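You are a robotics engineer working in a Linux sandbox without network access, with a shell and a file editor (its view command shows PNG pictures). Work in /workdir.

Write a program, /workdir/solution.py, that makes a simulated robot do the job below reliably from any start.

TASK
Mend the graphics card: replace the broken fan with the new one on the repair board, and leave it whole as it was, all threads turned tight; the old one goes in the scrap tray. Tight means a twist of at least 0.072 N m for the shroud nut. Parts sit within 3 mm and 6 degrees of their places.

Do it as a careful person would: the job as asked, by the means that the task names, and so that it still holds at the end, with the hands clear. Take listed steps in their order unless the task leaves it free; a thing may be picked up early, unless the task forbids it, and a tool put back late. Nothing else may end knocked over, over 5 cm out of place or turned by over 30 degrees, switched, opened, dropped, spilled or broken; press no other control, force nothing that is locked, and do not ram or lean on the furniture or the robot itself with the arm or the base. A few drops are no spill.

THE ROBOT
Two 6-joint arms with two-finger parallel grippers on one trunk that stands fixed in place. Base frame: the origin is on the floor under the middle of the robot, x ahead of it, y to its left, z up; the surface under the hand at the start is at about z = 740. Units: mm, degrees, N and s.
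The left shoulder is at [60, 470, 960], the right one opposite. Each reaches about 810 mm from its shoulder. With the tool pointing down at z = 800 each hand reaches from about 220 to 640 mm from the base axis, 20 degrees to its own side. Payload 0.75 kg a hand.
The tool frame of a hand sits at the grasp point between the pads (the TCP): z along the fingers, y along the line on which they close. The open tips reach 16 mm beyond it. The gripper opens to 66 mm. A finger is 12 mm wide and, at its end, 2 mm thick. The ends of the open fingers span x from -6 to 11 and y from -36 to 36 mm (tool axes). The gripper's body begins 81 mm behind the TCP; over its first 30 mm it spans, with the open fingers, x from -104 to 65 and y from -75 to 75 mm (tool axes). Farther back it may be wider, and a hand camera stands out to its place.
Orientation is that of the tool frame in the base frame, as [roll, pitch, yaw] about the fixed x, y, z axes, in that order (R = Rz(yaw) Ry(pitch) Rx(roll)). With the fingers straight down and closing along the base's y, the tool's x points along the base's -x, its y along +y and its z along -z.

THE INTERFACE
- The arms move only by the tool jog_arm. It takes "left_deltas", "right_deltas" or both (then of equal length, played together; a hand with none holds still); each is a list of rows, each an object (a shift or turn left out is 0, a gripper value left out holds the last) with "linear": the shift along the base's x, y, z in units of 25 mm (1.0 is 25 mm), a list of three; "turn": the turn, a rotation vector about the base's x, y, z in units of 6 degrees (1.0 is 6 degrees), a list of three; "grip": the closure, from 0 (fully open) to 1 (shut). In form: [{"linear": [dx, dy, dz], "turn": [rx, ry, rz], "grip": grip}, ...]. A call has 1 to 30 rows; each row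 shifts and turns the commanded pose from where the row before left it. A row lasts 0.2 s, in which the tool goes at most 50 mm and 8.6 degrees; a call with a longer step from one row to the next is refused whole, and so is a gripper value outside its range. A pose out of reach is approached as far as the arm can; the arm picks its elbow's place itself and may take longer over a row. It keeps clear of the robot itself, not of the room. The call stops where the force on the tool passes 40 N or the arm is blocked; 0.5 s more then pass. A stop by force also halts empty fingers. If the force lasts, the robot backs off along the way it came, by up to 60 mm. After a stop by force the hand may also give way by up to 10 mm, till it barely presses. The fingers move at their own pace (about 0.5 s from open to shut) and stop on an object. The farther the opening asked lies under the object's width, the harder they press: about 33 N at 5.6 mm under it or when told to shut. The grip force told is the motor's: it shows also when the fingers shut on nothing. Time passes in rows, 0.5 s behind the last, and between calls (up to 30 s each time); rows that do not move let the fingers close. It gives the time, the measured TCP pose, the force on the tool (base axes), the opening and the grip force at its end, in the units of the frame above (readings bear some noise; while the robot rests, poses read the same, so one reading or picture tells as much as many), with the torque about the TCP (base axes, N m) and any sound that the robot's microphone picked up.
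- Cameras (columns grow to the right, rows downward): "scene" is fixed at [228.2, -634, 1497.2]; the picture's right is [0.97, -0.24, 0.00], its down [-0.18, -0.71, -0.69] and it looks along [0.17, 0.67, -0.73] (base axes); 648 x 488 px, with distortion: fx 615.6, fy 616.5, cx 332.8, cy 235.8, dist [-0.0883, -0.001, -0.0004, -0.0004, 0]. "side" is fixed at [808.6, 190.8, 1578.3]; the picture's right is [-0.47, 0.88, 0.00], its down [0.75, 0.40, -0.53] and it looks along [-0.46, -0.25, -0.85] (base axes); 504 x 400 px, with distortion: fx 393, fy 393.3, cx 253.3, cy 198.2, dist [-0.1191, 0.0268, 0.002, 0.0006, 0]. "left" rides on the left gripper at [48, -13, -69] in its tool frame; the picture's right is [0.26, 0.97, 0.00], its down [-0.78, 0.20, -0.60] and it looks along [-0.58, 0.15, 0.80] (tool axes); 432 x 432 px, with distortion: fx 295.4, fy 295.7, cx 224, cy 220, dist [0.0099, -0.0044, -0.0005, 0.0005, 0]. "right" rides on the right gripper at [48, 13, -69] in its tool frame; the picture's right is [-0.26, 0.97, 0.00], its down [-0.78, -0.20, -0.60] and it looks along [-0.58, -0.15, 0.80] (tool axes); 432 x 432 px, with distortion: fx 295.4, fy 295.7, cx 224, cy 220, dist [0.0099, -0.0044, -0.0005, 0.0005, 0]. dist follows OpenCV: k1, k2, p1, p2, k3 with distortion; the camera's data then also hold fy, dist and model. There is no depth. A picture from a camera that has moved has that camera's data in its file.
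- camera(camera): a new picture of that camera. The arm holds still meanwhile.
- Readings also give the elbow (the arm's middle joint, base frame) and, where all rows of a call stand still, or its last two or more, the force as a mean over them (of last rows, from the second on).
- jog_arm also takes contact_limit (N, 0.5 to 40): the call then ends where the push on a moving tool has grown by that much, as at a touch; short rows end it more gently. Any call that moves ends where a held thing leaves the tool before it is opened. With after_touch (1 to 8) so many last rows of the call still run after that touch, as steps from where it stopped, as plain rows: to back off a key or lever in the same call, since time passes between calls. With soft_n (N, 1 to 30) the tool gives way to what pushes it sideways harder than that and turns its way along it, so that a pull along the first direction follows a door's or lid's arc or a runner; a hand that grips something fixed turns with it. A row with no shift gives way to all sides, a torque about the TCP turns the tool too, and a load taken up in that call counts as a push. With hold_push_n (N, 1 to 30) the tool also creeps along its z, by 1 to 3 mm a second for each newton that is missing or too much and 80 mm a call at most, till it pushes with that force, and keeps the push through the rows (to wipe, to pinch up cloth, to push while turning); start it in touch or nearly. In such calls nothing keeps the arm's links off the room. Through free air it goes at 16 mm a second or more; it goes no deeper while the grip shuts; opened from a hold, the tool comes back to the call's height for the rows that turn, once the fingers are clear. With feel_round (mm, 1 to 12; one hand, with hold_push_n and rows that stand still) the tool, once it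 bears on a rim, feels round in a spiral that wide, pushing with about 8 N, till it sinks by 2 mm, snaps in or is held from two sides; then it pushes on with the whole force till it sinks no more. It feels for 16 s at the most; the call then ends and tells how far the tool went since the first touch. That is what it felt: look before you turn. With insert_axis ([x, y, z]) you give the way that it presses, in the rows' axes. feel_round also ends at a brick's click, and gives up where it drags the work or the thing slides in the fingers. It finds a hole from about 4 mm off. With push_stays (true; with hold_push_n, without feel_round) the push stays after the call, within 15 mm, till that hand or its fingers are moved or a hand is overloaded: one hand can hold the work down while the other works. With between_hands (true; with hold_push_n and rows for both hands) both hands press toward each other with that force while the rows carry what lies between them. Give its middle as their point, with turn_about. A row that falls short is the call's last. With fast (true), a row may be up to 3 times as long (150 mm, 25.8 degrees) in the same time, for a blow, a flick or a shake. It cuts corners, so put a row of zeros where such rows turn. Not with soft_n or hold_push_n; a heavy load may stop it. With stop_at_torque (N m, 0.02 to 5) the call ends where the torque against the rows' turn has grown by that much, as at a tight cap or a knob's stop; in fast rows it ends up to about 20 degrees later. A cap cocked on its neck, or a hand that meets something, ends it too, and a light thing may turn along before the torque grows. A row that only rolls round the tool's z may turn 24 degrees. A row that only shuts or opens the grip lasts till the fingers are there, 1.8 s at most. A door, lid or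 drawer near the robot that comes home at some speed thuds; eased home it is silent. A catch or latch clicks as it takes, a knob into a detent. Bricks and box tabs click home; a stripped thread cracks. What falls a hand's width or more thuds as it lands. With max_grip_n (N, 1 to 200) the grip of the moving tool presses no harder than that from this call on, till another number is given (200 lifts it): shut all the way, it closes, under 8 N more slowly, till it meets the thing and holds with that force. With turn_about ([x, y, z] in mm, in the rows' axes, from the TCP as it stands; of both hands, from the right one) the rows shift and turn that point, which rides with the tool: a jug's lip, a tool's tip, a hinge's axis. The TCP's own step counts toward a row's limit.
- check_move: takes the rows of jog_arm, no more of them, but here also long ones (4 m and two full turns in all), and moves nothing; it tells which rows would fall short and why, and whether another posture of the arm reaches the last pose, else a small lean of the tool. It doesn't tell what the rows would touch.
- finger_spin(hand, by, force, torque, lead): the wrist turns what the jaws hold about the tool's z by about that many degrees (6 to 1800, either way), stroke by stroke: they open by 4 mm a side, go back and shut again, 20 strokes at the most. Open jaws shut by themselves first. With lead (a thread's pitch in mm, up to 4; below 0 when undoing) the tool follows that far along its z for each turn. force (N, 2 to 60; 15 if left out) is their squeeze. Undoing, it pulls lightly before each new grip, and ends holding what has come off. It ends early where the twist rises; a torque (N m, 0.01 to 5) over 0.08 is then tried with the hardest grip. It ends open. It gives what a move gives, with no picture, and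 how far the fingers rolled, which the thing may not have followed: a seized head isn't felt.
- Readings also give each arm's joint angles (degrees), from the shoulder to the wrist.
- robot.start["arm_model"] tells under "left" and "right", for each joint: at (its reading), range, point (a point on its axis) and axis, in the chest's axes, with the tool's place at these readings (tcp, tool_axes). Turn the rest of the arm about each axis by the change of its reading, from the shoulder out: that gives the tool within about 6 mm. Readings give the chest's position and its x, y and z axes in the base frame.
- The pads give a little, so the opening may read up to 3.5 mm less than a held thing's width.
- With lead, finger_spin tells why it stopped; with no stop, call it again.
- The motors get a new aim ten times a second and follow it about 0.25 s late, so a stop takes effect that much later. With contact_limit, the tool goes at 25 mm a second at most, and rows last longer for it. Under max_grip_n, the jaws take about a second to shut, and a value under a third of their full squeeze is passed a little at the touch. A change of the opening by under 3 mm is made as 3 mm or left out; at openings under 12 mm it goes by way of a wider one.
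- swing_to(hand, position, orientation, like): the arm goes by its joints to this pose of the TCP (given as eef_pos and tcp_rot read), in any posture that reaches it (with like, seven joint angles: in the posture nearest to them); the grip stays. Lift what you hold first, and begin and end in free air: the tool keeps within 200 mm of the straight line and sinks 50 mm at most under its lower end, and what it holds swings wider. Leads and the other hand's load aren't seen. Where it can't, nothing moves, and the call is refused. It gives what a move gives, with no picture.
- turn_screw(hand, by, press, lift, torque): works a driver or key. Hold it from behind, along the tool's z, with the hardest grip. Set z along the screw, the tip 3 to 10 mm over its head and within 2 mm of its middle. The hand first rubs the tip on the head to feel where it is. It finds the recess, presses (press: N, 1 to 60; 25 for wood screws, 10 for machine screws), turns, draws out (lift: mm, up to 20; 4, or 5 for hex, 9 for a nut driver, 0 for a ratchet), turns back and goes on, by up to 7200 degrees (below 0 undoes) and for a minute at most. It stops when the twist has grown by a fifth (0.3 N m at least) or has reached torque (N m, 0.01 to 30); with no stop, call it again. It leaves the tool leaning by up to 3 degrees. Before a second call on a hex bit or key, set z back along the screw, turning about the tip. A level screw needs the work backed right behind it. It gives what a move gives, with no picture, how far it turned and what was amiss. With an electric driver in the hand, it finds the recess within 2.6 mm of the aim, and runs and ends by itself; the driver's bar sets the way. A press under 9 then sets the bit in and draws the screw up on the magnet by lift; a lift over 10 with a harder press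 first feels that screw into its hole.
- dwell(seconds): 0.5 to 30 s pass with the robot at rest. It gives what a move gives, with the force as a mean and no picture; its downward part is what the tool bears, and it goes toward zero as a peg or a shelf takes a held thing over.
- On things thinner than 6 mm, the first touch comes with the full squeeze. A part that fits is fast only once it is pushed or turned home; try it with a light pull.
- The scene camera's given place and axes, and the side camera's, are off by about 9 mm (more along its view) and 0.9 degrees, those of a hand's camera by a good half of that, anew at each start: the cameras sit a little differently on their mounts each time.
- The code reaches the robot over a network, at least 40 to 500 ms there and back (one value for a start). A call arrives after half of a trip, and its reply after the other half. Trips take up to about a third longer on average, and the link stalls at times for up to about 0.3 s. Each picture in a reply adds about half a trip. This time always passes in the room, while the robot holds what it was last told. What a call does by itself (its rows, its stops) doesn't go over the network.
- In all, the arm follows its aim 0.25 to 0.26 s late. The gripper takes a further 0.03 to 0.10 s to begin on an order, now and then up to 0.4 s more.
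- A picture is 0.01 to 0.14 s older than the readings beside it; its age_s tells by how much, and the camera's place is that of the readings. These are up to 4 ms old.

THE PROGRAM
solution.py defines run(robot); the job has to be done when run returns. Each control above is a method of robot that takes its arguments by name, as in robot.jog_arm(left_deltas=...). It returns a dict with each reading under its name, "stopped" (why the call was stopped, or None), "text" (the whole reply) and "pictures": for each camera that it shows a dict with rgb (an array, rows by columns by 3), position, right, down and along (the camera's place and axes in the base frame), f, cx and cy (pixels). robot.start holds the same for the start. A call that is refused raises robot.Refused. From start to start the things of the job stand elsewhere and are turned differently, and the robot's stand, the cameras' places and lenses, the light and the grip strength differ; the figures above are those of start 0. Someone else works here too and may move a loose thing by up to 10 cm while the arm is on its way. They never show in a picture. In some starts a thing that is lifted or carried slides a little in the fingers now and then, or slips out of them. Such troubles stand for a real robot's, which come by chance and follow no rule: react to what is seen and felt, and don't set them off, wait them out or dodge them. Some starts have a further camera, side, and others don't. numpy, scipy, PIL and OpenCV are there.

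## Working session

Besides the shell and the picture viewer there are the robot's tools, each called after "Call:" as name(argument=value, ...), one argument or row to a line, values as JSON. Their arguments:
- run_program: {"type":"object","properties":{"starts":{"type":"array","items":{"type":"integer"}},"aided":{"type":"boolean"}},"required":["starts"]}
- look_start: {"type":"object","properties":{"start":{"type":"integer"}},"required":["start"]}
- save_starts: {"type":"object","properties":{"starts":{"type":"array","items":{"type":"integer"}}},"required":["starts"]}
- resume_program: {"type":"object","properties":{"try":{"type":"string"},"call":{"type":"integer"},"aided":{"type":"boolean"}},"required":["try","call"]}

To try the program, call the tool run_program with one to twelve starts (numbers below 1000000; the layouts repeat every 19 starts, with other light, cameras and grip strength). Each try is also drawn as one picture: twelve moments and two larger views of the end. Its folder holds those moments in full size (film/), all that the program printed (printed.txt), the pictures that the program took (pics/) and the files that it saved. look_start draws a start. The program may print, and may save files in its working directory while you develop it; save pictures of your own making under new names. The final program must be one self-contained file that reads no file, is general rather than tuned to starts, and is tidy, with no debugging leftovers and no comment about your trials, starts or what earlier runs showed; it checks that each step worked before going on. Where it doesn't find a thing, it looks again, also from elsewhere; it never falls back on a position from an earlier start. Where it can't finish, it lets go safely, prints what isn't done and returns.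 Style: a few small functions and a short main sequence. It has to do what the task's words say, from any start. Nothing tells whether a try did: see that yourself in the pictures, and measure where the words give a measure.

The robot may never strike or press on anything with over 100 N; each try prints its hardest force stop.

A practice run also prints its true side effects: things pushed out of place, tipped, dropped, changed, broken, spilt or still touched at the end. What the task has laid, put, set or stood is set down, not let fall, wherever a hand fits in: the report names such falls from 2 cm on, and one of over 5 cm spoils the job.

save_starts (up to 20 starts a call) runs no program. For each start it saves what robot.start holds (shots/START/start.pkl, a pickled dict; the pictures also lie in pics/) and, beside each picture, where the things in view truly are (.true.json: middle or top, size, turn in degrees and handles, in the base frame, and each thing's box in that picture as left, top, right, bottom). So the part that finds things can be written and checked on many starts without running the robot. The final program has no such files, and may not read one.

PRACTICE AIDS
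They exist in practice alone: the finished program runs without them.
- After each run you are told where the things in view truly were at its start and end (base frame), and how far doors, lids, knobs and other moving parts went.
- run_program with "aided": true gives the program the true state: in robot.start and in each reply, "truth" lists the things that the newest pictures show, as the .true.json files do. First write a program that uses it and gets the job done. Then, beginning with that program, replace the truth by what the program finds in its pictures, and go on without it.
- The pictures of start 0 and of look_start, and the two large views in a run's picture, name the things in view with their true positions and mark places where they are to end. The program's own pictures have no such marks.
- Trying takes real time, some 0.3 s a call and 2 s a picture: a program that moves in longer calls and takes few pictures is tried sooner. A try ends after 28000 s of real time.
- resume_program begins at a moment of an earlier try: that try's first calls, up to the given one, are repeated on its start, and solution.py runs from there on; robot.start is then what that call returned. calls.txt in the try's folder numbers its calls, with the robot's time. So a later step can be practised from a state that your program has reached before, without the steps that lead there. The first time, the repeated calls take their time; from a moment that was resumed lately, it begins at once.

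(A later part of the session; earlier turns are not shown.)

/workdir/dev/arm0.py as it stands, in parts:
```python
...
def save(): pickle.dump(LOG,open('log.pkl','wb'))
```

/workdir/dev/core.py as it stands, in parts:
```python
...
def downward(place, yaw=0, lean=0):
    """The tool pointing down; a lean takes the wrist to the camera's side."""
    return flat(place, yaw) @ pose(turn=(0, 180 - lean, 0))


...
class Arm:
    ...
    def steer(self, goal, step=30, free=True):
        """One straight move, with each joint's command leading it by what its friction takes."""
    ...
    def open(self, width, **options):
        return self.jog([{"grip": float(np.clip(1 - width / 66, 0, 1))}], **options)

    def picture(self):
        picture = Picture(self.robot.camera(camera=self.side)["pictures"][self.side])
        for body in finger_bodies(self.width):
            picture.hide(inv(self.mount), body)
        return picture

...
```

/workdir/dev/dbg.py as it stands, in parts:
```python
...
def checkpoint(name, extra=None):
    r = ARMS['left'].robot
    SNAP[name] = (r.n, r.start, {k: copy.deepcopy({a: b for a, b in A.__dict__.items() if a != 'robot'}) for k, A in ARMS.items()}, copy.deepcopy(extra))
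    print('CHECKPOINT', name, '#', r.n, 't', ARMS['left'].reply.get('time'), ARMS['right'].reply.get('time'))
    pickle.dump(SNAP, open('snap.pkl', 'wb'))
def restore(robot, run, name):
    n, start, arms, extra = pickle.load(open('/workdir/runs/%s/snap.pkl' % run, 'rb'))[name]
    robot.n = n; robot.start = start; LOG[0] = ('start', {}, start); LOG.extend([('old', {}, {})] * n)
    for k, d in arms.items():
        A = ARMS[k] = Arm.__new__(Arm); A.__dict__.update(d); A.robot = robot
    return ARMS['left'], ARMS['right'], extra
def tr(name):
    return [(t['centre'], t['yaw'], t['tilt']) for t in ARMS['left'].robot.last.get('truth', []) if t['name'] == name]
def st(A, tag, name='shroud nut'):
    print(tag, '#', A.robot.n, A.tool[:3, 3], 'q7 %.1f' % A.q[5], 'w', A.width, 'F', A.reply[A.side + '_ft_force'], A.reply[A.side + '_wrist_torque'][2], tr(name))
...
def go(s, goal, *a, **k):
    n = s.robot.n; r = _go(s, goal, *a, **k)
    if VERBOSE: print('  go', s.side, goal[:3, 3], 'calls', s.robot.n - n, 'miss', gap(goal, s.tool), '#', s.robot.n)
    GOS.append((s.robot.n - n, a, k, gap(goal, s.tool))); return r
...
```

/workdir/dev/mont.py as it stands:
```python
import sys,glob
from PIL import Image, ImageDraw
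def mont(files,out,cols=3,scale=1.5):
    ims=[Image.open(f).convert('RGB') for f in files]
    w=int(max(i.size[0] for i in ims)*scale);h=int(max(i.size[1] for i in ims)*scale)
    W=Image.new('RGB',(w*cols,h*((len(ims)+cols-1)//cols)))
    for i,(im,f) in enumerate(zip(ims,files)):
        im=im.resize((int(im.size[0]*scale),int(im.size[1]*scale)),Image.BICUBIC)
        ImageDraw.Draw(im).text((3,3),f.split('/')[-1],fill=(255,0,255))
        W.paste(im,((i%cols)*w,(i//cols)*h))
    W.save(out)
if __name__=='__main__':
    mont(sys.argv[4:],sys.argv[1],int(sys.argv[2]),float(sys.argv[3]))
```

View /workdir/a.png

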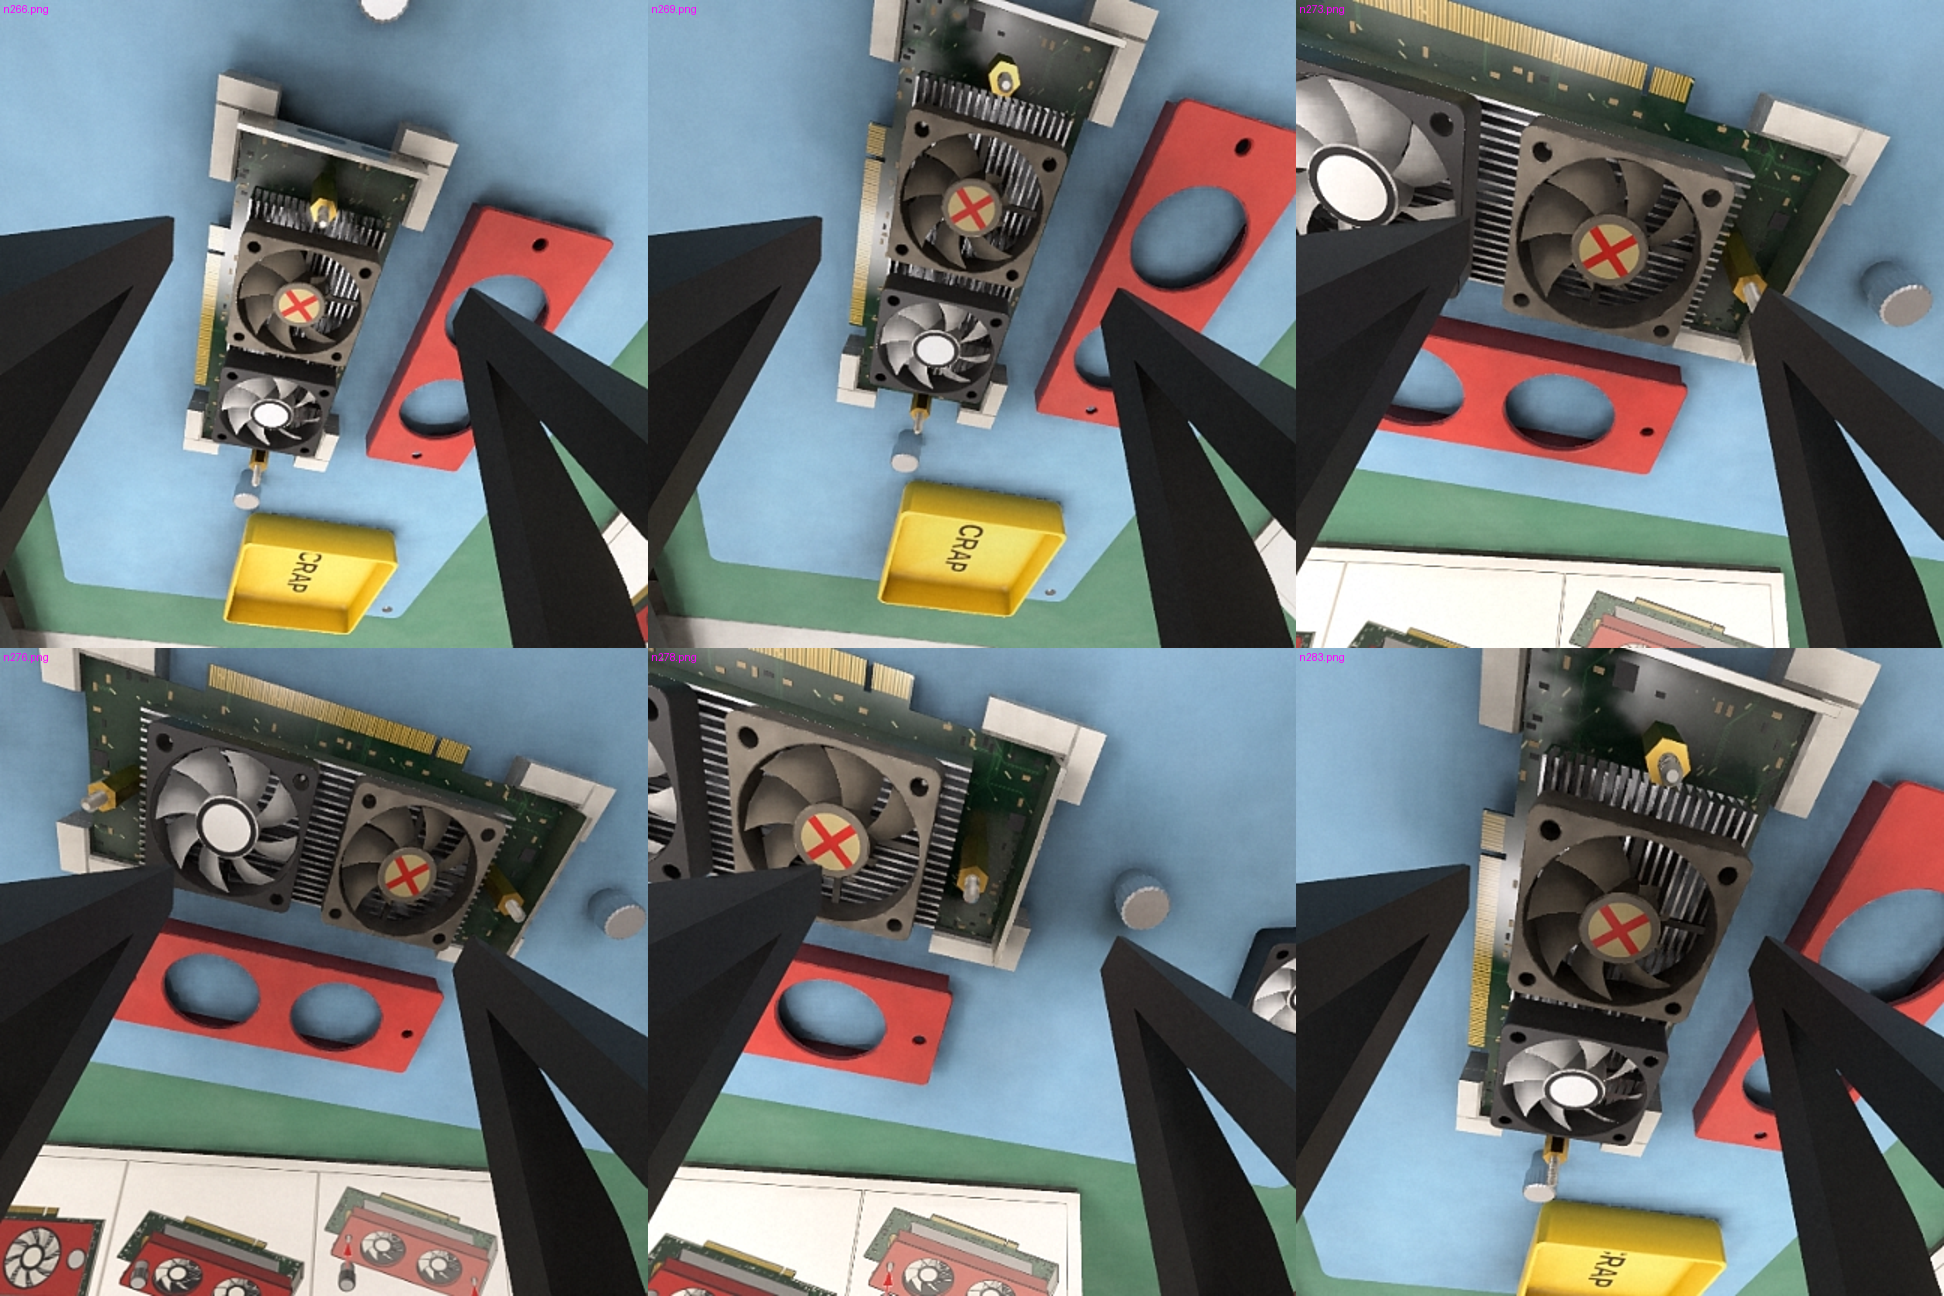

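View /workdir/b.png

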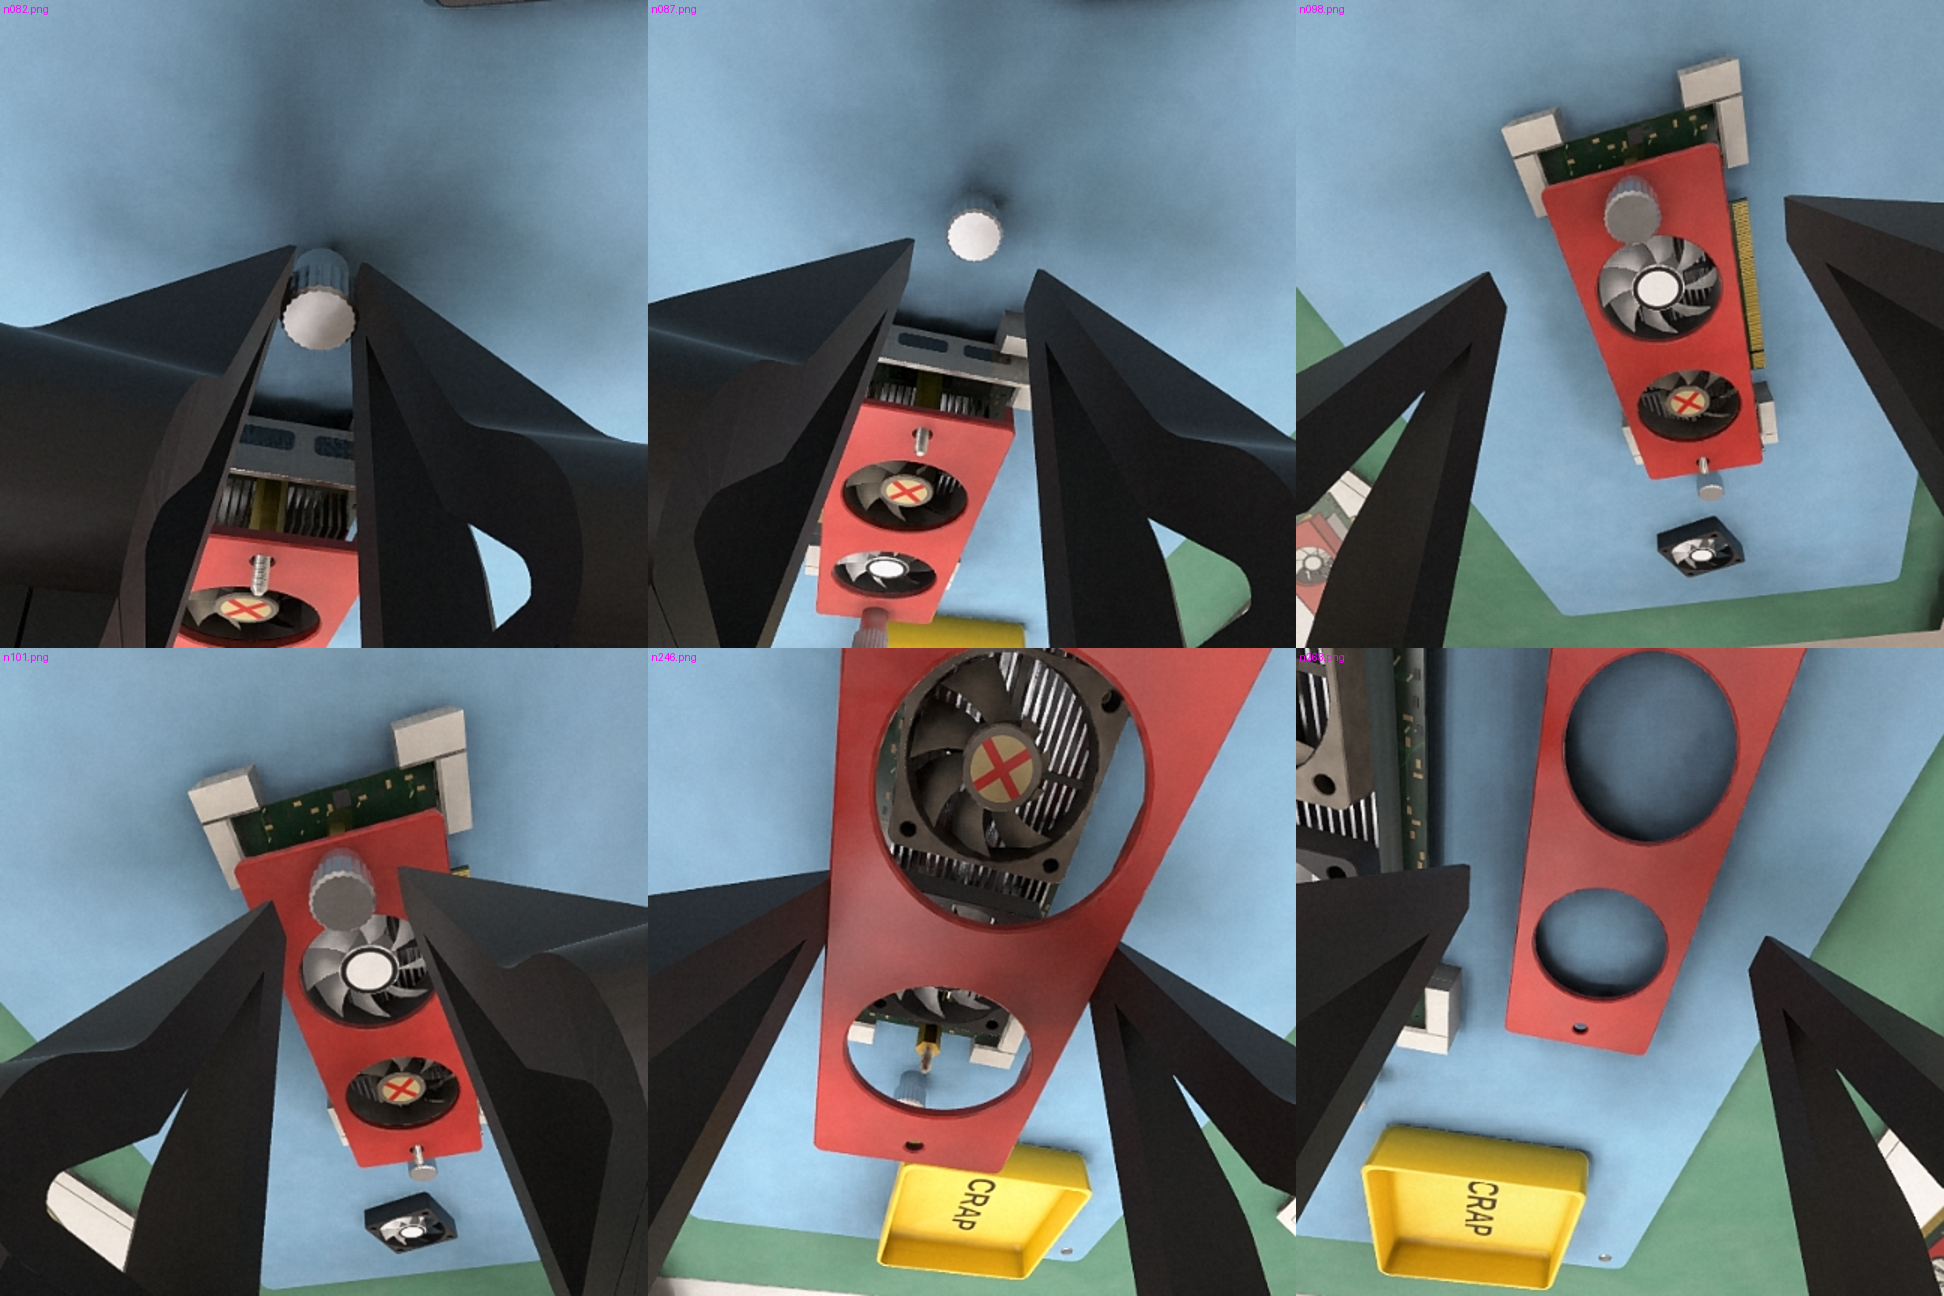

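```bash
cd /workdir && cat > dev/exp2.py <<'EOF'
def run(robot):
    L,R,_=restore(robot,'013_start9','over fan')
    A=L; name='broken fan'
    print([ (t['name'],t['centre'],t['size']) for t in robot.last.get('truth',[])])
    A.go(downward((0,31,44),-90),step=4); A.picture()
    A.open(0,max_grip_n=20); st(A,'grip',name); A.picture()
    for z in (47,50,53,58):
        A.steer(downward((0,31,z),-90),1.5,False); st(A,'up',name)
    A.picture()
    A.go(downward((0,31,80),-90),1.5,step=4); A.picture(); st(A,'up',name)
    A.go(downward((-80,31,80),-90),2); A.picture()
    A.go(downward((-80,31,23),-90),1,step=8); st(A,'above',name); A.picture()
    A.steer(downward((-80,31,16),-90),2,False); st(A,'down',name)
    A.open(66)
    A.go(downward((-80,31,70),-90),2,step=6); A.picture(); st(A,'left',name)
    checkpoint('fan off')
    for p,y in (((0,31,110),-90),((0,31,70),0),((0,0,90),0),((0,31,70),80),((0,31,62),-90),((0,0,80),-90)):
        A.go(downward(p,y),2); A.picture()
    for p,y in (((0,200,160),-90),((0,240,160),0)):
        A.go(downward(p,y),2); A.picture()
    print([ (t['name'],t['centre'],t['size'],t['yaw']) for t in robot.last.get('truth',[])])
    checkpoint('seen')
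EOF
cat dev/core.py dev/exp2.py dev/dbg.py > solution.py; python3 -c "
import pickle
g=pickle.load(open('runs/013_start9/gos.pkl','rb'))
import numpy as np
np.set_printoptions(precision=2,suppress=True,linewidth=200)
for x in g: print(x[0],x[1],x[2],x[3])
"
```

```text
1 (5,) {} [ 2.1 -1.9  1.3  0.1 -0.   0.1]
1 (2,) {} [-0.49  0.08 -0.74 -0.07 -0.05 -0.11]
2 (1,) {} [-0.78  0.58 -1.55 -0.14  0.03 -0.18]
1 (1,) {'step': 4} [ 0.51  0.83  0.68 -0.28 -0.19  0.08]
1 (0.9,) {} [-0.3   0.45  0.47 -0.24  0.14 -0.01]
3 (0.9,) {} [ 0.22 -0.78  1.42 -0.12 -0.21 -0.07]
1 (0.9,) {} [ 0.12 -0.39 -0.06 -0.01 -0.05  0.19]
3 (0.9,) {} [ 0.34 -0.19 -0.06 -0.17 -0.08 -0.2 ]
2 (0.9,) {} [-0.57  0.5  -0.65 -0.09 -0.    0.2 ]
1 (0.9,) {} [ 0.13  0.68 -1.73  0.03  0.16  0.09]
2 (0.9,) {} [-0.49  0.48 -0.03  0.16  0.18 -0.02]
1 (2, 3) {} [-0.95  1.36 -1.07  0.08  0.08 -0.11]
1 (2,) {} [ 0.53 -0.41 -0.52  0.01  0.07 -0.06]
1 (2,) {} [-0.32  1.6  -0.59  0.01  0.09 -0.18]
1 (2,) {} [-0.04  0.25 -1.94  0.26  0.18 -0.23]
3 (1, 8) {} [-0.05 -0.26  0.87  0.04  0.14  0.43]
1 (3, 8) {} [-1.02  1.32 -3.74  0.33  0.32  0.  ]
1 (5,) {} [ 2.2   1.6  -3.23  0.4   0.46  0.19]
1 (5,) {} [-0.1  3.2  0.5  0.3 -0.1 -0.1]
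2 (2,) {} [-0.39 -0.49  1.18  0.15 -0.02 -0.02]
1 (1,) {} [-0.02  0.04  0.84 -0.02  0.14 -0.15]
1 (1,) {'step': 4} [ 0.58  0.73  0.07 -0.13  0.13 -0.03]
5 (0.9,) {} [ 0.08  0.15  0.64  0.12 -0.09 -0.09]
1 (0.9,) {} [-0.53 -0.25  0.14  0.11 -0.09 -0.11]
5 (0.9,) {} [-0.14  0.17 -0.25  0.07 -0.18  0.01]
3 (0.9,) {} [-0.35  0.44 -1.49  0.17  0.1  -0.16]
4 (0.9,) {} [ 0.38 -0.33 -0.15 -0.12 -0.11 -0.2 ]
1 (0.9,) {} [ 0.17  0.63  1.4   0.08  0.13 -0.1 ]
2 (0.9,) {} [-0.75  0.33  0.7   0.09  0.14 -0.03]
1 (2, 3) {} [-0.54 -0.61 -1.06  0.1  -0.18 -0.19]
9 (2,) {} [ -0.78  -0.58  -3.18  -0.19   0.21 -26.74]
8 (2,) {} [  0.76  -0.05   1.29  -0.05  -0.04 -21.35]
8 (2,) {} [  1.02   0.03   0.27  -0.02  -0.18 -18.82]
8 (1, 8) {} [ -0.36   0.52   0.79  -0.23  -0.04 -15.26]
8 (3, 8) {} [  0.27   0.74   0.84  -0.03  -0.1  -12.4 ]
8 (5,) {} [ 1.31  0.39  2.   -0.01 -0.13 -8.63]
3 (2,) {} [-1.55  0.07 -0.36 -0.04  0.07 -0.  ]
6 (1,) {} [-0.81  0.37 -1.27  0.11 -0.1   0.07]
3 () {'step': 4} [ 0.   -0.25  0.76 -0.11  0.07 -0.14]
1 (1.5,) {'step': 2} [-1.01  0.54  0.85  0.23  0.15  0.08]
1 (2,) {'step': 4} [-0.16 -0.31  0.54 -0.06  0.02  0.06]
4 (2,) {} [-0.67  1.27 -2.27  0.25  0.24  0.1 ]
8 (1,) {'step': 8} [ 0.61 -1.03  2.34 -0.17 -0.21  0.08]
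1 (2,) {'step': 6} [ 0.42 -0.5  -0.52 -0.15 -0.05  0.12]
2 (2,) {} [ 0.55 -1.62  3.63  0.09  0.02 -0.06]
2 (2,) {} [-0.64 -1.03  2.52 -0.07 -0.06  0.12]
3 (2,) {} [-1.47 -1.14  0.17  0.07 -0.08 -0.38]
2 (2,) {} [ 1.32 -0.51  1.02 -0.14 -0.22 -0.2 ]
1 (2,) {} [-1.07  1.01 -2.58  0.22  0.28 -0.68]
2 (2,) {} [ 0.88 -0.18  0.13  0.02  0.27 -0.28]
1 (2,) {} [ 1.03 -1.21  1.82 -0.17  0.24 -0.13]
```

Call:
resume_program(
  try="013_start9",
  call=283,
  aided=true,
)

```text
start 9: the program ran to its end; ended at 472 s after 0 calls; force stops 0; side effects: none; picture: runs/014_start9/film.png
truly, at the start (base frame, mm): fan shroud middle [343.0, 22.0, 783.0], turned -90.0 degrees; fan middle [365.0, 238.0, 754.0], turned -73.0 degrees; fan middle [343.0, -9.0, 780.0], turned -90.0 degrees; shroud nut middle [343.0, 91.0, 799.0], turned -90.0 degrees; shroud nut middle [343.0, -47.0, 799.0], turned -90.0 degrees; broken fan middle [343.0, 53.0, 780.0], turned -90.0 degrees; scrap tray top [403.0, -213.0, 752.0], turned -90.0 degrees; scrap tray middle [403.0, -213.0, 760.0], turned -90.0 degrees; graphics card middle [339.0, 23.0, 777.0], turned -90.0 degrees; repair board middle [363.0, 22.0, 752.0], turned -90.0 degrees; graphics card leaflet middle [687.0, 28.0, 873.0], turned -81.0 degrees
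truly, at the end (base frame, mm): fan shroud middle [433.0, 20.0, 754.0], turned -90.0 degrees; fan middle [365.0, 238.0, 754.0], turned -72.0 degrees; fan middle [343.0, -10.0, 780.0], turned -90.0 degrees; shroud nut middle [346.0, 151.0, 758.0], turned -136.0 degrees; shroud nut middle [343.0, -110.0, 758.0], turned -61.0 degrees; broken fan middle [343.0, 52.0, 780.0], turned -90.0 degrees; scrap tray top [403.0, -213.0, 752.0], turned -90.0 degrees; graphics card middle [339.0, 23.0, 777.0], turned -90.0 degrees; repair board middle [363.0, 22.0, 752.0], turned -90.0 degrees; scrap tray middle [403.0, -213.0, 760.0], turned -90.0 degrees; graphics card leaflet middle [687.0, 28.0, 873.0], turned -81.0 degrees
Traceback (most recent call last):
  File "solution.py", line 465, in run
    try: _run(Proxy(robot))
         ~~~~^^^^^^^^^^^^^^
  File "solution.py", line 390, in run
    print([ (t['name'],t['centre'],t['size']) for t in robot.last.get('truth',[])])
                       ~^^^^^^^^^^
KeyError: 'centre'

real 0 cpu 0.0
```

```bash
cd /workdir && sed -i "s/print(\[ (t\['name'\],t\['centre'\],t\['size'\]) for t in robot.last.get('truth',\[\])\])/pass/; s/print(\[ (t\['name'\],t\['centre'\],t\['size'\],t\['yaw'\]) for t in robot.last.get('truth',\[\])\])/print(robot.last.get('truth'))/" dev/exp2.py && sed -i "s/if t\['name'\] == name\]/if t['name'] == name and 'centre' in t]/" dev/dbg.py && cat dev/core.py dev/exp2.py dev/dbg.py > solution.py
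```

```text
(no output)
```

Call:
resume_program(
  try="013_start9",
  call=283,
  aided=true,
)

```text
start 9: the program ran to its end; ended at 537 s after 47 calls; force stops 0; side effects: none; picture: runs/015_start9/film.png
truly, at the start (base frame, mm): fan shroud middle [343.0, 22.0, 783.0], turned -90.0 degrees; fan middle [365.0, 238.0, 754.0], turned -73.0 degrees; fan middle [343.0, -9.0, 780.0], turned -90.0 degrees; shroud nut middle [343.0, 91.0, 799.0], turned -90.0 degrees; shroud nut middle [343.0, -47.0, 799.0], turned -90.0 degrees; broken fan middle [343.0, 53.0, 780.0], turned -90.0 degrees; scrap tray top [403.0, -213.0, 752.0], turned -90.0 degrees; scrap tray middle [403.0, -213.0, 760.0], turned -90.0 degrees; graphics card middle [339.0, 23.0, 777.0], turned -90.0 degrees; repair board middle [363.0, 22.0, 752.0], turned -90.0 degrees; graphics card leaflet middle [687.0, 28.0, 873.0], turned -81.0 degrees
truly, at the end (base frame, mm): fan shroud middle [433.0, 20.0, 754.0], turned -90.0 degrees; fan middle [365.0, 238.0, 754.0], turned -72.0 degrees; fan middle [344.0, -9.0, 780.0], turned -90.0 degrees; shroud nut middle [346.0, 151.0, 758.0], turned -136.0 degrees; shroud nut middle [343.0, -110.0, 758.0], turned -61.0 degrees; broken fan middle [263.0, 55.0, 754.0], turned -90.0 degrees; scrap tray top [403.0, -213.0, 752.0], turned -90.0 degrees; scrap tray middle [403.0, -213.0, 760.0], turned -90.0 degrees; graphics card middle [339.0, 23.0, 777.0], turned -90.0 degrees; repair board middle [363.0, 22.0, 752.0], turned -90.0 degrees; graphics card leaflet middle [687.0, 28.0, 873.0], turned -81.0 degrees
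8.4, 3.0] 0.02 [([343.0, 52.0, 780.0], -90.0, 0)]
up # 289 [-0.29 30.62 46.84] q7 -33.0 w 49.0 F [3.1, -6.4, -5.6] 0.01 [([343.0, 52.0, 783.0], -90.0, 0)]
up # 290 [-0.12 30.61 51.42] q7 -33.0 w 49.0 F [3.8, -6.2, -4.8] 0.0 [([343.0, 52.0, 788.0], -90.0, 0)]
up # 291 [ 1.63 31.12 56.6 ] q7 -33.1 w 49.0 F [3.4, -5.8, -4.7] -0.06 [([345.0, 53.0, 793.0], -90.0, 0)]
up # 292 [ 1.44 30.24 60.17] q7 -32.7 w 49.0 F [2.3, -3.3, -5.3] 0.04 [([344.0, 52.0, 797.0], -90.0, 1)]
up # 297 [ 0.63 30.85 80.07] q7 -32.8 w 49.0 F [1.2, -1.2, 2.3] 0.03 [([344.0, 53.0, 816.0], -90.0, 0)]
above # 304 [-79.64  31.13  22.56] q7 -24.8 w 49.0 F [-2.5, 5.1, 1.9] 0.05 [([263.0, 54.0, 759.0], -90.0, 0)]
down # 306 [-79.99  31.65  17.36] q7 -24.6 w 49.0 F [-0.3, 2.3, 9.4] -0.06 [([263.0, 55.0, 754.0], -90.0, 0)]
left # 309 [-79.94  30.36  71.33] q7 -25.0 w 66.1 F [-0.8, -0.2, -5.7] -0.02 [([263.0, 55.0, 754.0], -90.0, 0)]
CHECKPOINT fan off # 309 t 504.0 393.5
[{'name': 'fan shroud', 'centre': [433.0, 20.0, 754.0], 'size': [156.0, 58.0, 13.0], 'yaw': -90.0, 'tilt': 0, 'foot_top_z': [748.0, 761.0]}, {'name': 'fan', 'centre': [365.0, 238.0, 754.0], 'size': [50.0, 50.0, 12.0], 'yaw': -72.0, 'tilt': 0, 'foot_top_z': [748.0, 760.0]}, {'name': 'fan', 'centre': [344.0, -9.0, 780.0], 'size': [50.0, 50.0, 12.0], 'yaw': -90.0, 'tilt': 0, 'foot_top_z': [774.0, 786.0]}, {'name': 'shroud nut', 'centre': [346.0, 151.0, 758.0], 'size': [16.0, 16.0, 20.0], 'yaw': -136.0, 'tilt': 0, 'foot_top_z': [748.0, 768.0]}, {'name': 'shroud nut', 'centre': [343.0, -110.0, 758.0], 'size': [16.0, 16.0, 20.0], 'yaw': -61.0, 'tilt': 0, 'foot_top_z': [748.0, 768.0]}, {'name': 'broken fan', 'centre': [263.0, 55.0, 754.0], 'size': [50.0, 50.0, 12.0], 'yaw': -90.0, 'tilt': 0, 'foot_top_z': [748.0, 760.0]}, {'name': 'scrap tray', 'top':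 [403.0, -213.0, 752.0], 'size': [120.0, 100.0], 'yaw': -90.0}, {'name': 'scrap tray', 'centre': [403.0, -213.0, 760.0], 'size': [130.0, 110.0, 25.0], 'yaw': -90.0, 'tilt': 0, 'foot_top_z': [748.0, 773.0]}, {'name': 'graphics card', 'centre': [339.0, 23.0, 777.0], 'size': [170.0, 72.0, 39.0], 'yaw': -90.0, 'tilt': 0, 'foot_top_z': [758.0, 797.0]}, {'name': 'repair board', 'centre': [363.0, 22.0, 752.0], 'size': [640.0, 300.0, 24.0], 'yaw': -90.0, 'tilt': 0, 'foot_top_z': [740.0, 764.0]}, {'name': 'graphics card leaflet', 'centre': [687.0, 28.0, 873.0], 'size': [420.0, 193.0, 265.0], 'yaw': -81.0, 'tilt': 0, 'foot_top_z': [740.0, 1005.0]}]
CHECKPOINT seen # 330 t 536.3 393.5
real 69 cpu 0.7
```

```bash
cd /workdir && R=runs/015_start9; ls $R/*.png | tr '\n' ' '; python3 dev/mont.py a.png 3 1.5 $(ls $R/n*.png | head -6);  python3 dev/mont.py b.png 3 1.5 $(ls $R/n*.png | tail -8 | head -6)
```

```text
runs/015_start9/film.png runs/015_start9/n286.png runs/015_start9/n288.png runs/015_start9/n293.png runs/015_start9/n297.png runs/015_start9/n300.png runs/015_start9/n305.png runs/015_start9/n309.png runs/015_start9/n313.png runs/015_start9/n315.png runs/015_start9/n317.png runs/015_start9/n319.png runs/015_start9/n322.png runs/015_start9/n324.png runs/015_start9/n328.png runs/015_start9/n330.png 
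```

View /workdir/a.png

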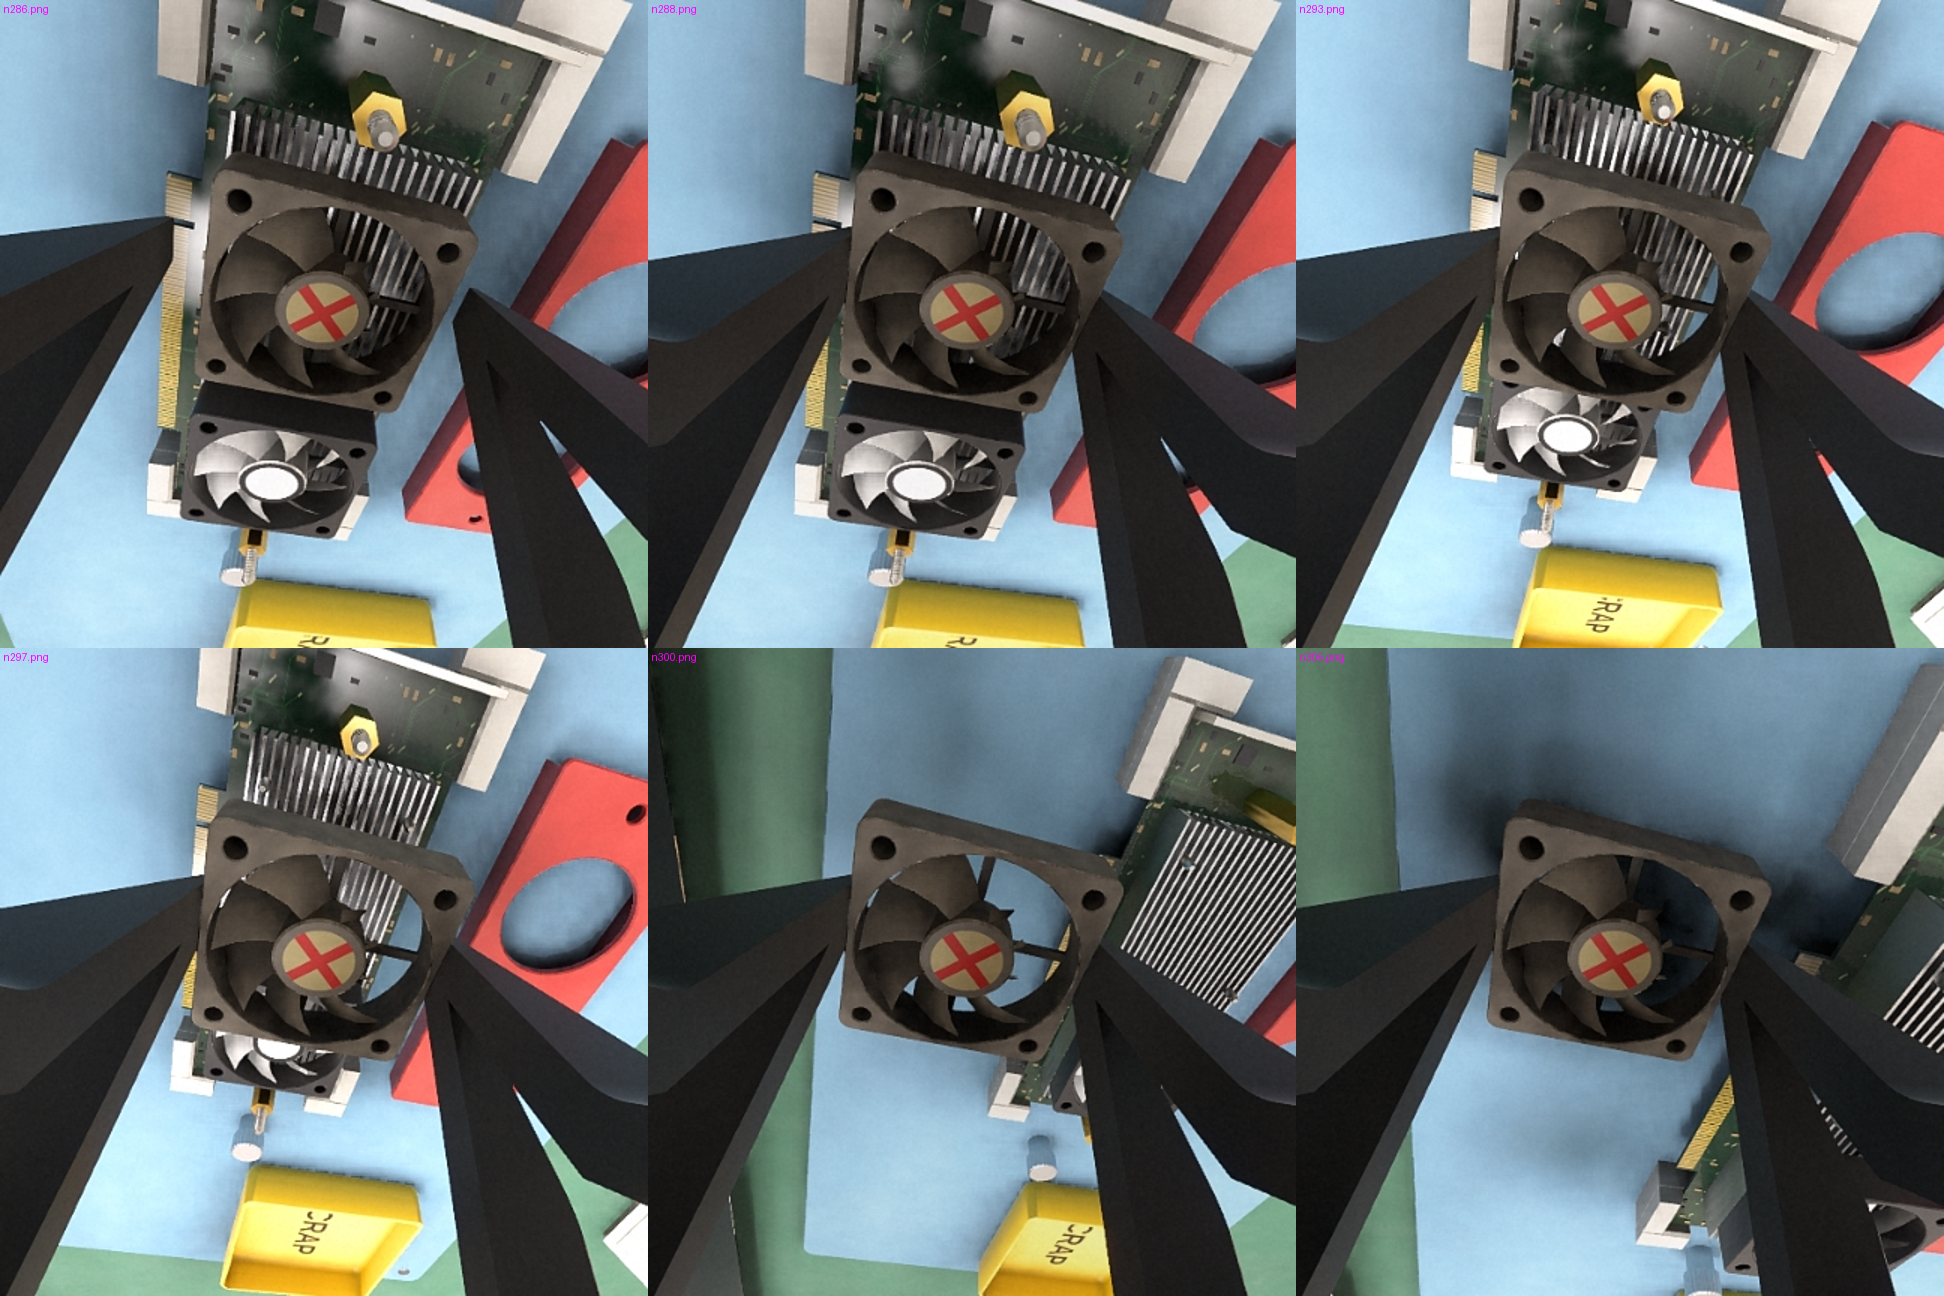

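View /workdir/b.png

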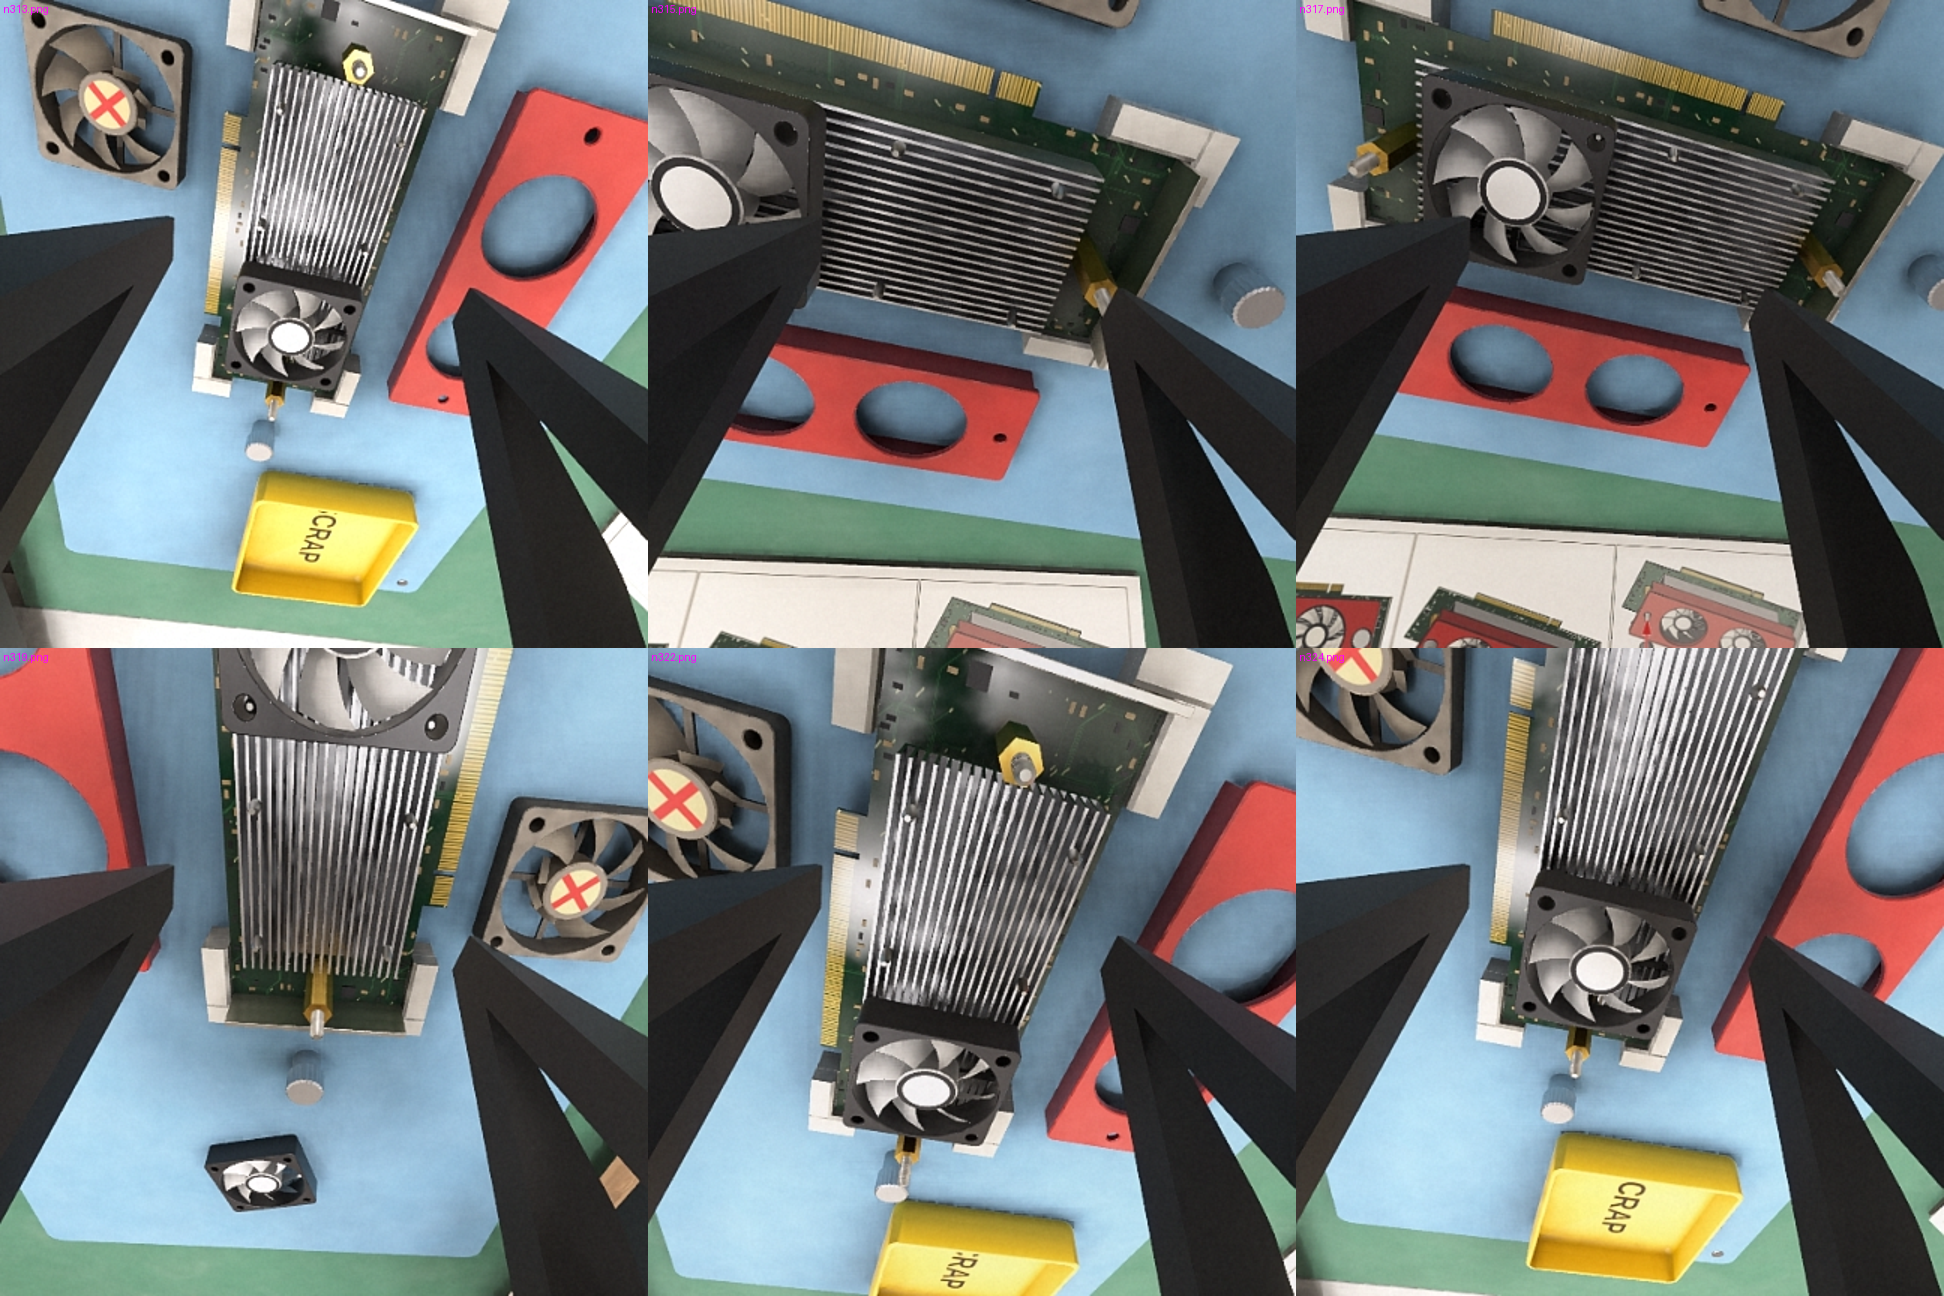

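```bash
cd /workdir && cat > dev/crop.py <<'EOF'
import sys
from PIL import Image
# out, scale, then file:x0,y0,x1,y1
sc=float(sys.argv[2]); ims=[]
for a in sys.argv[3:]:
    f,b=a.split(':'); b=list(map(int,b.split(','))); im=Image.open(f).convert('RGB').crop(b); ims.append(im.resize((int(im.size[0]*sc),int(im.size[1]*sc)),Image.BICUBIC))
cols=min(len(ims),3 if len(ims)!=4 else 2); w=max(i.size[0] for i in ims);h=max(i.size[1] for i in ims)
W=Image.new('RGB',(w*cols,h*((len(ims)+cols-1)//cols)))
for i,im in enumerate(ims): W.paste(im,((i%cols)*w,(i//cols)*h))
W.save(sys.argv[1])
EOF
R=runs/015_start9; python3 dev/crop.py a.png 8 $R/n315.png:130,60,210,140 $R/n315.png:235,85,315,165 $R/n322.png:205,35,285,115 $R/n300.png:320,105,400,185 $R/n319.png:130,10,210,90 $R/n286.png:210,35,290,115
```

```text
(no output)
```

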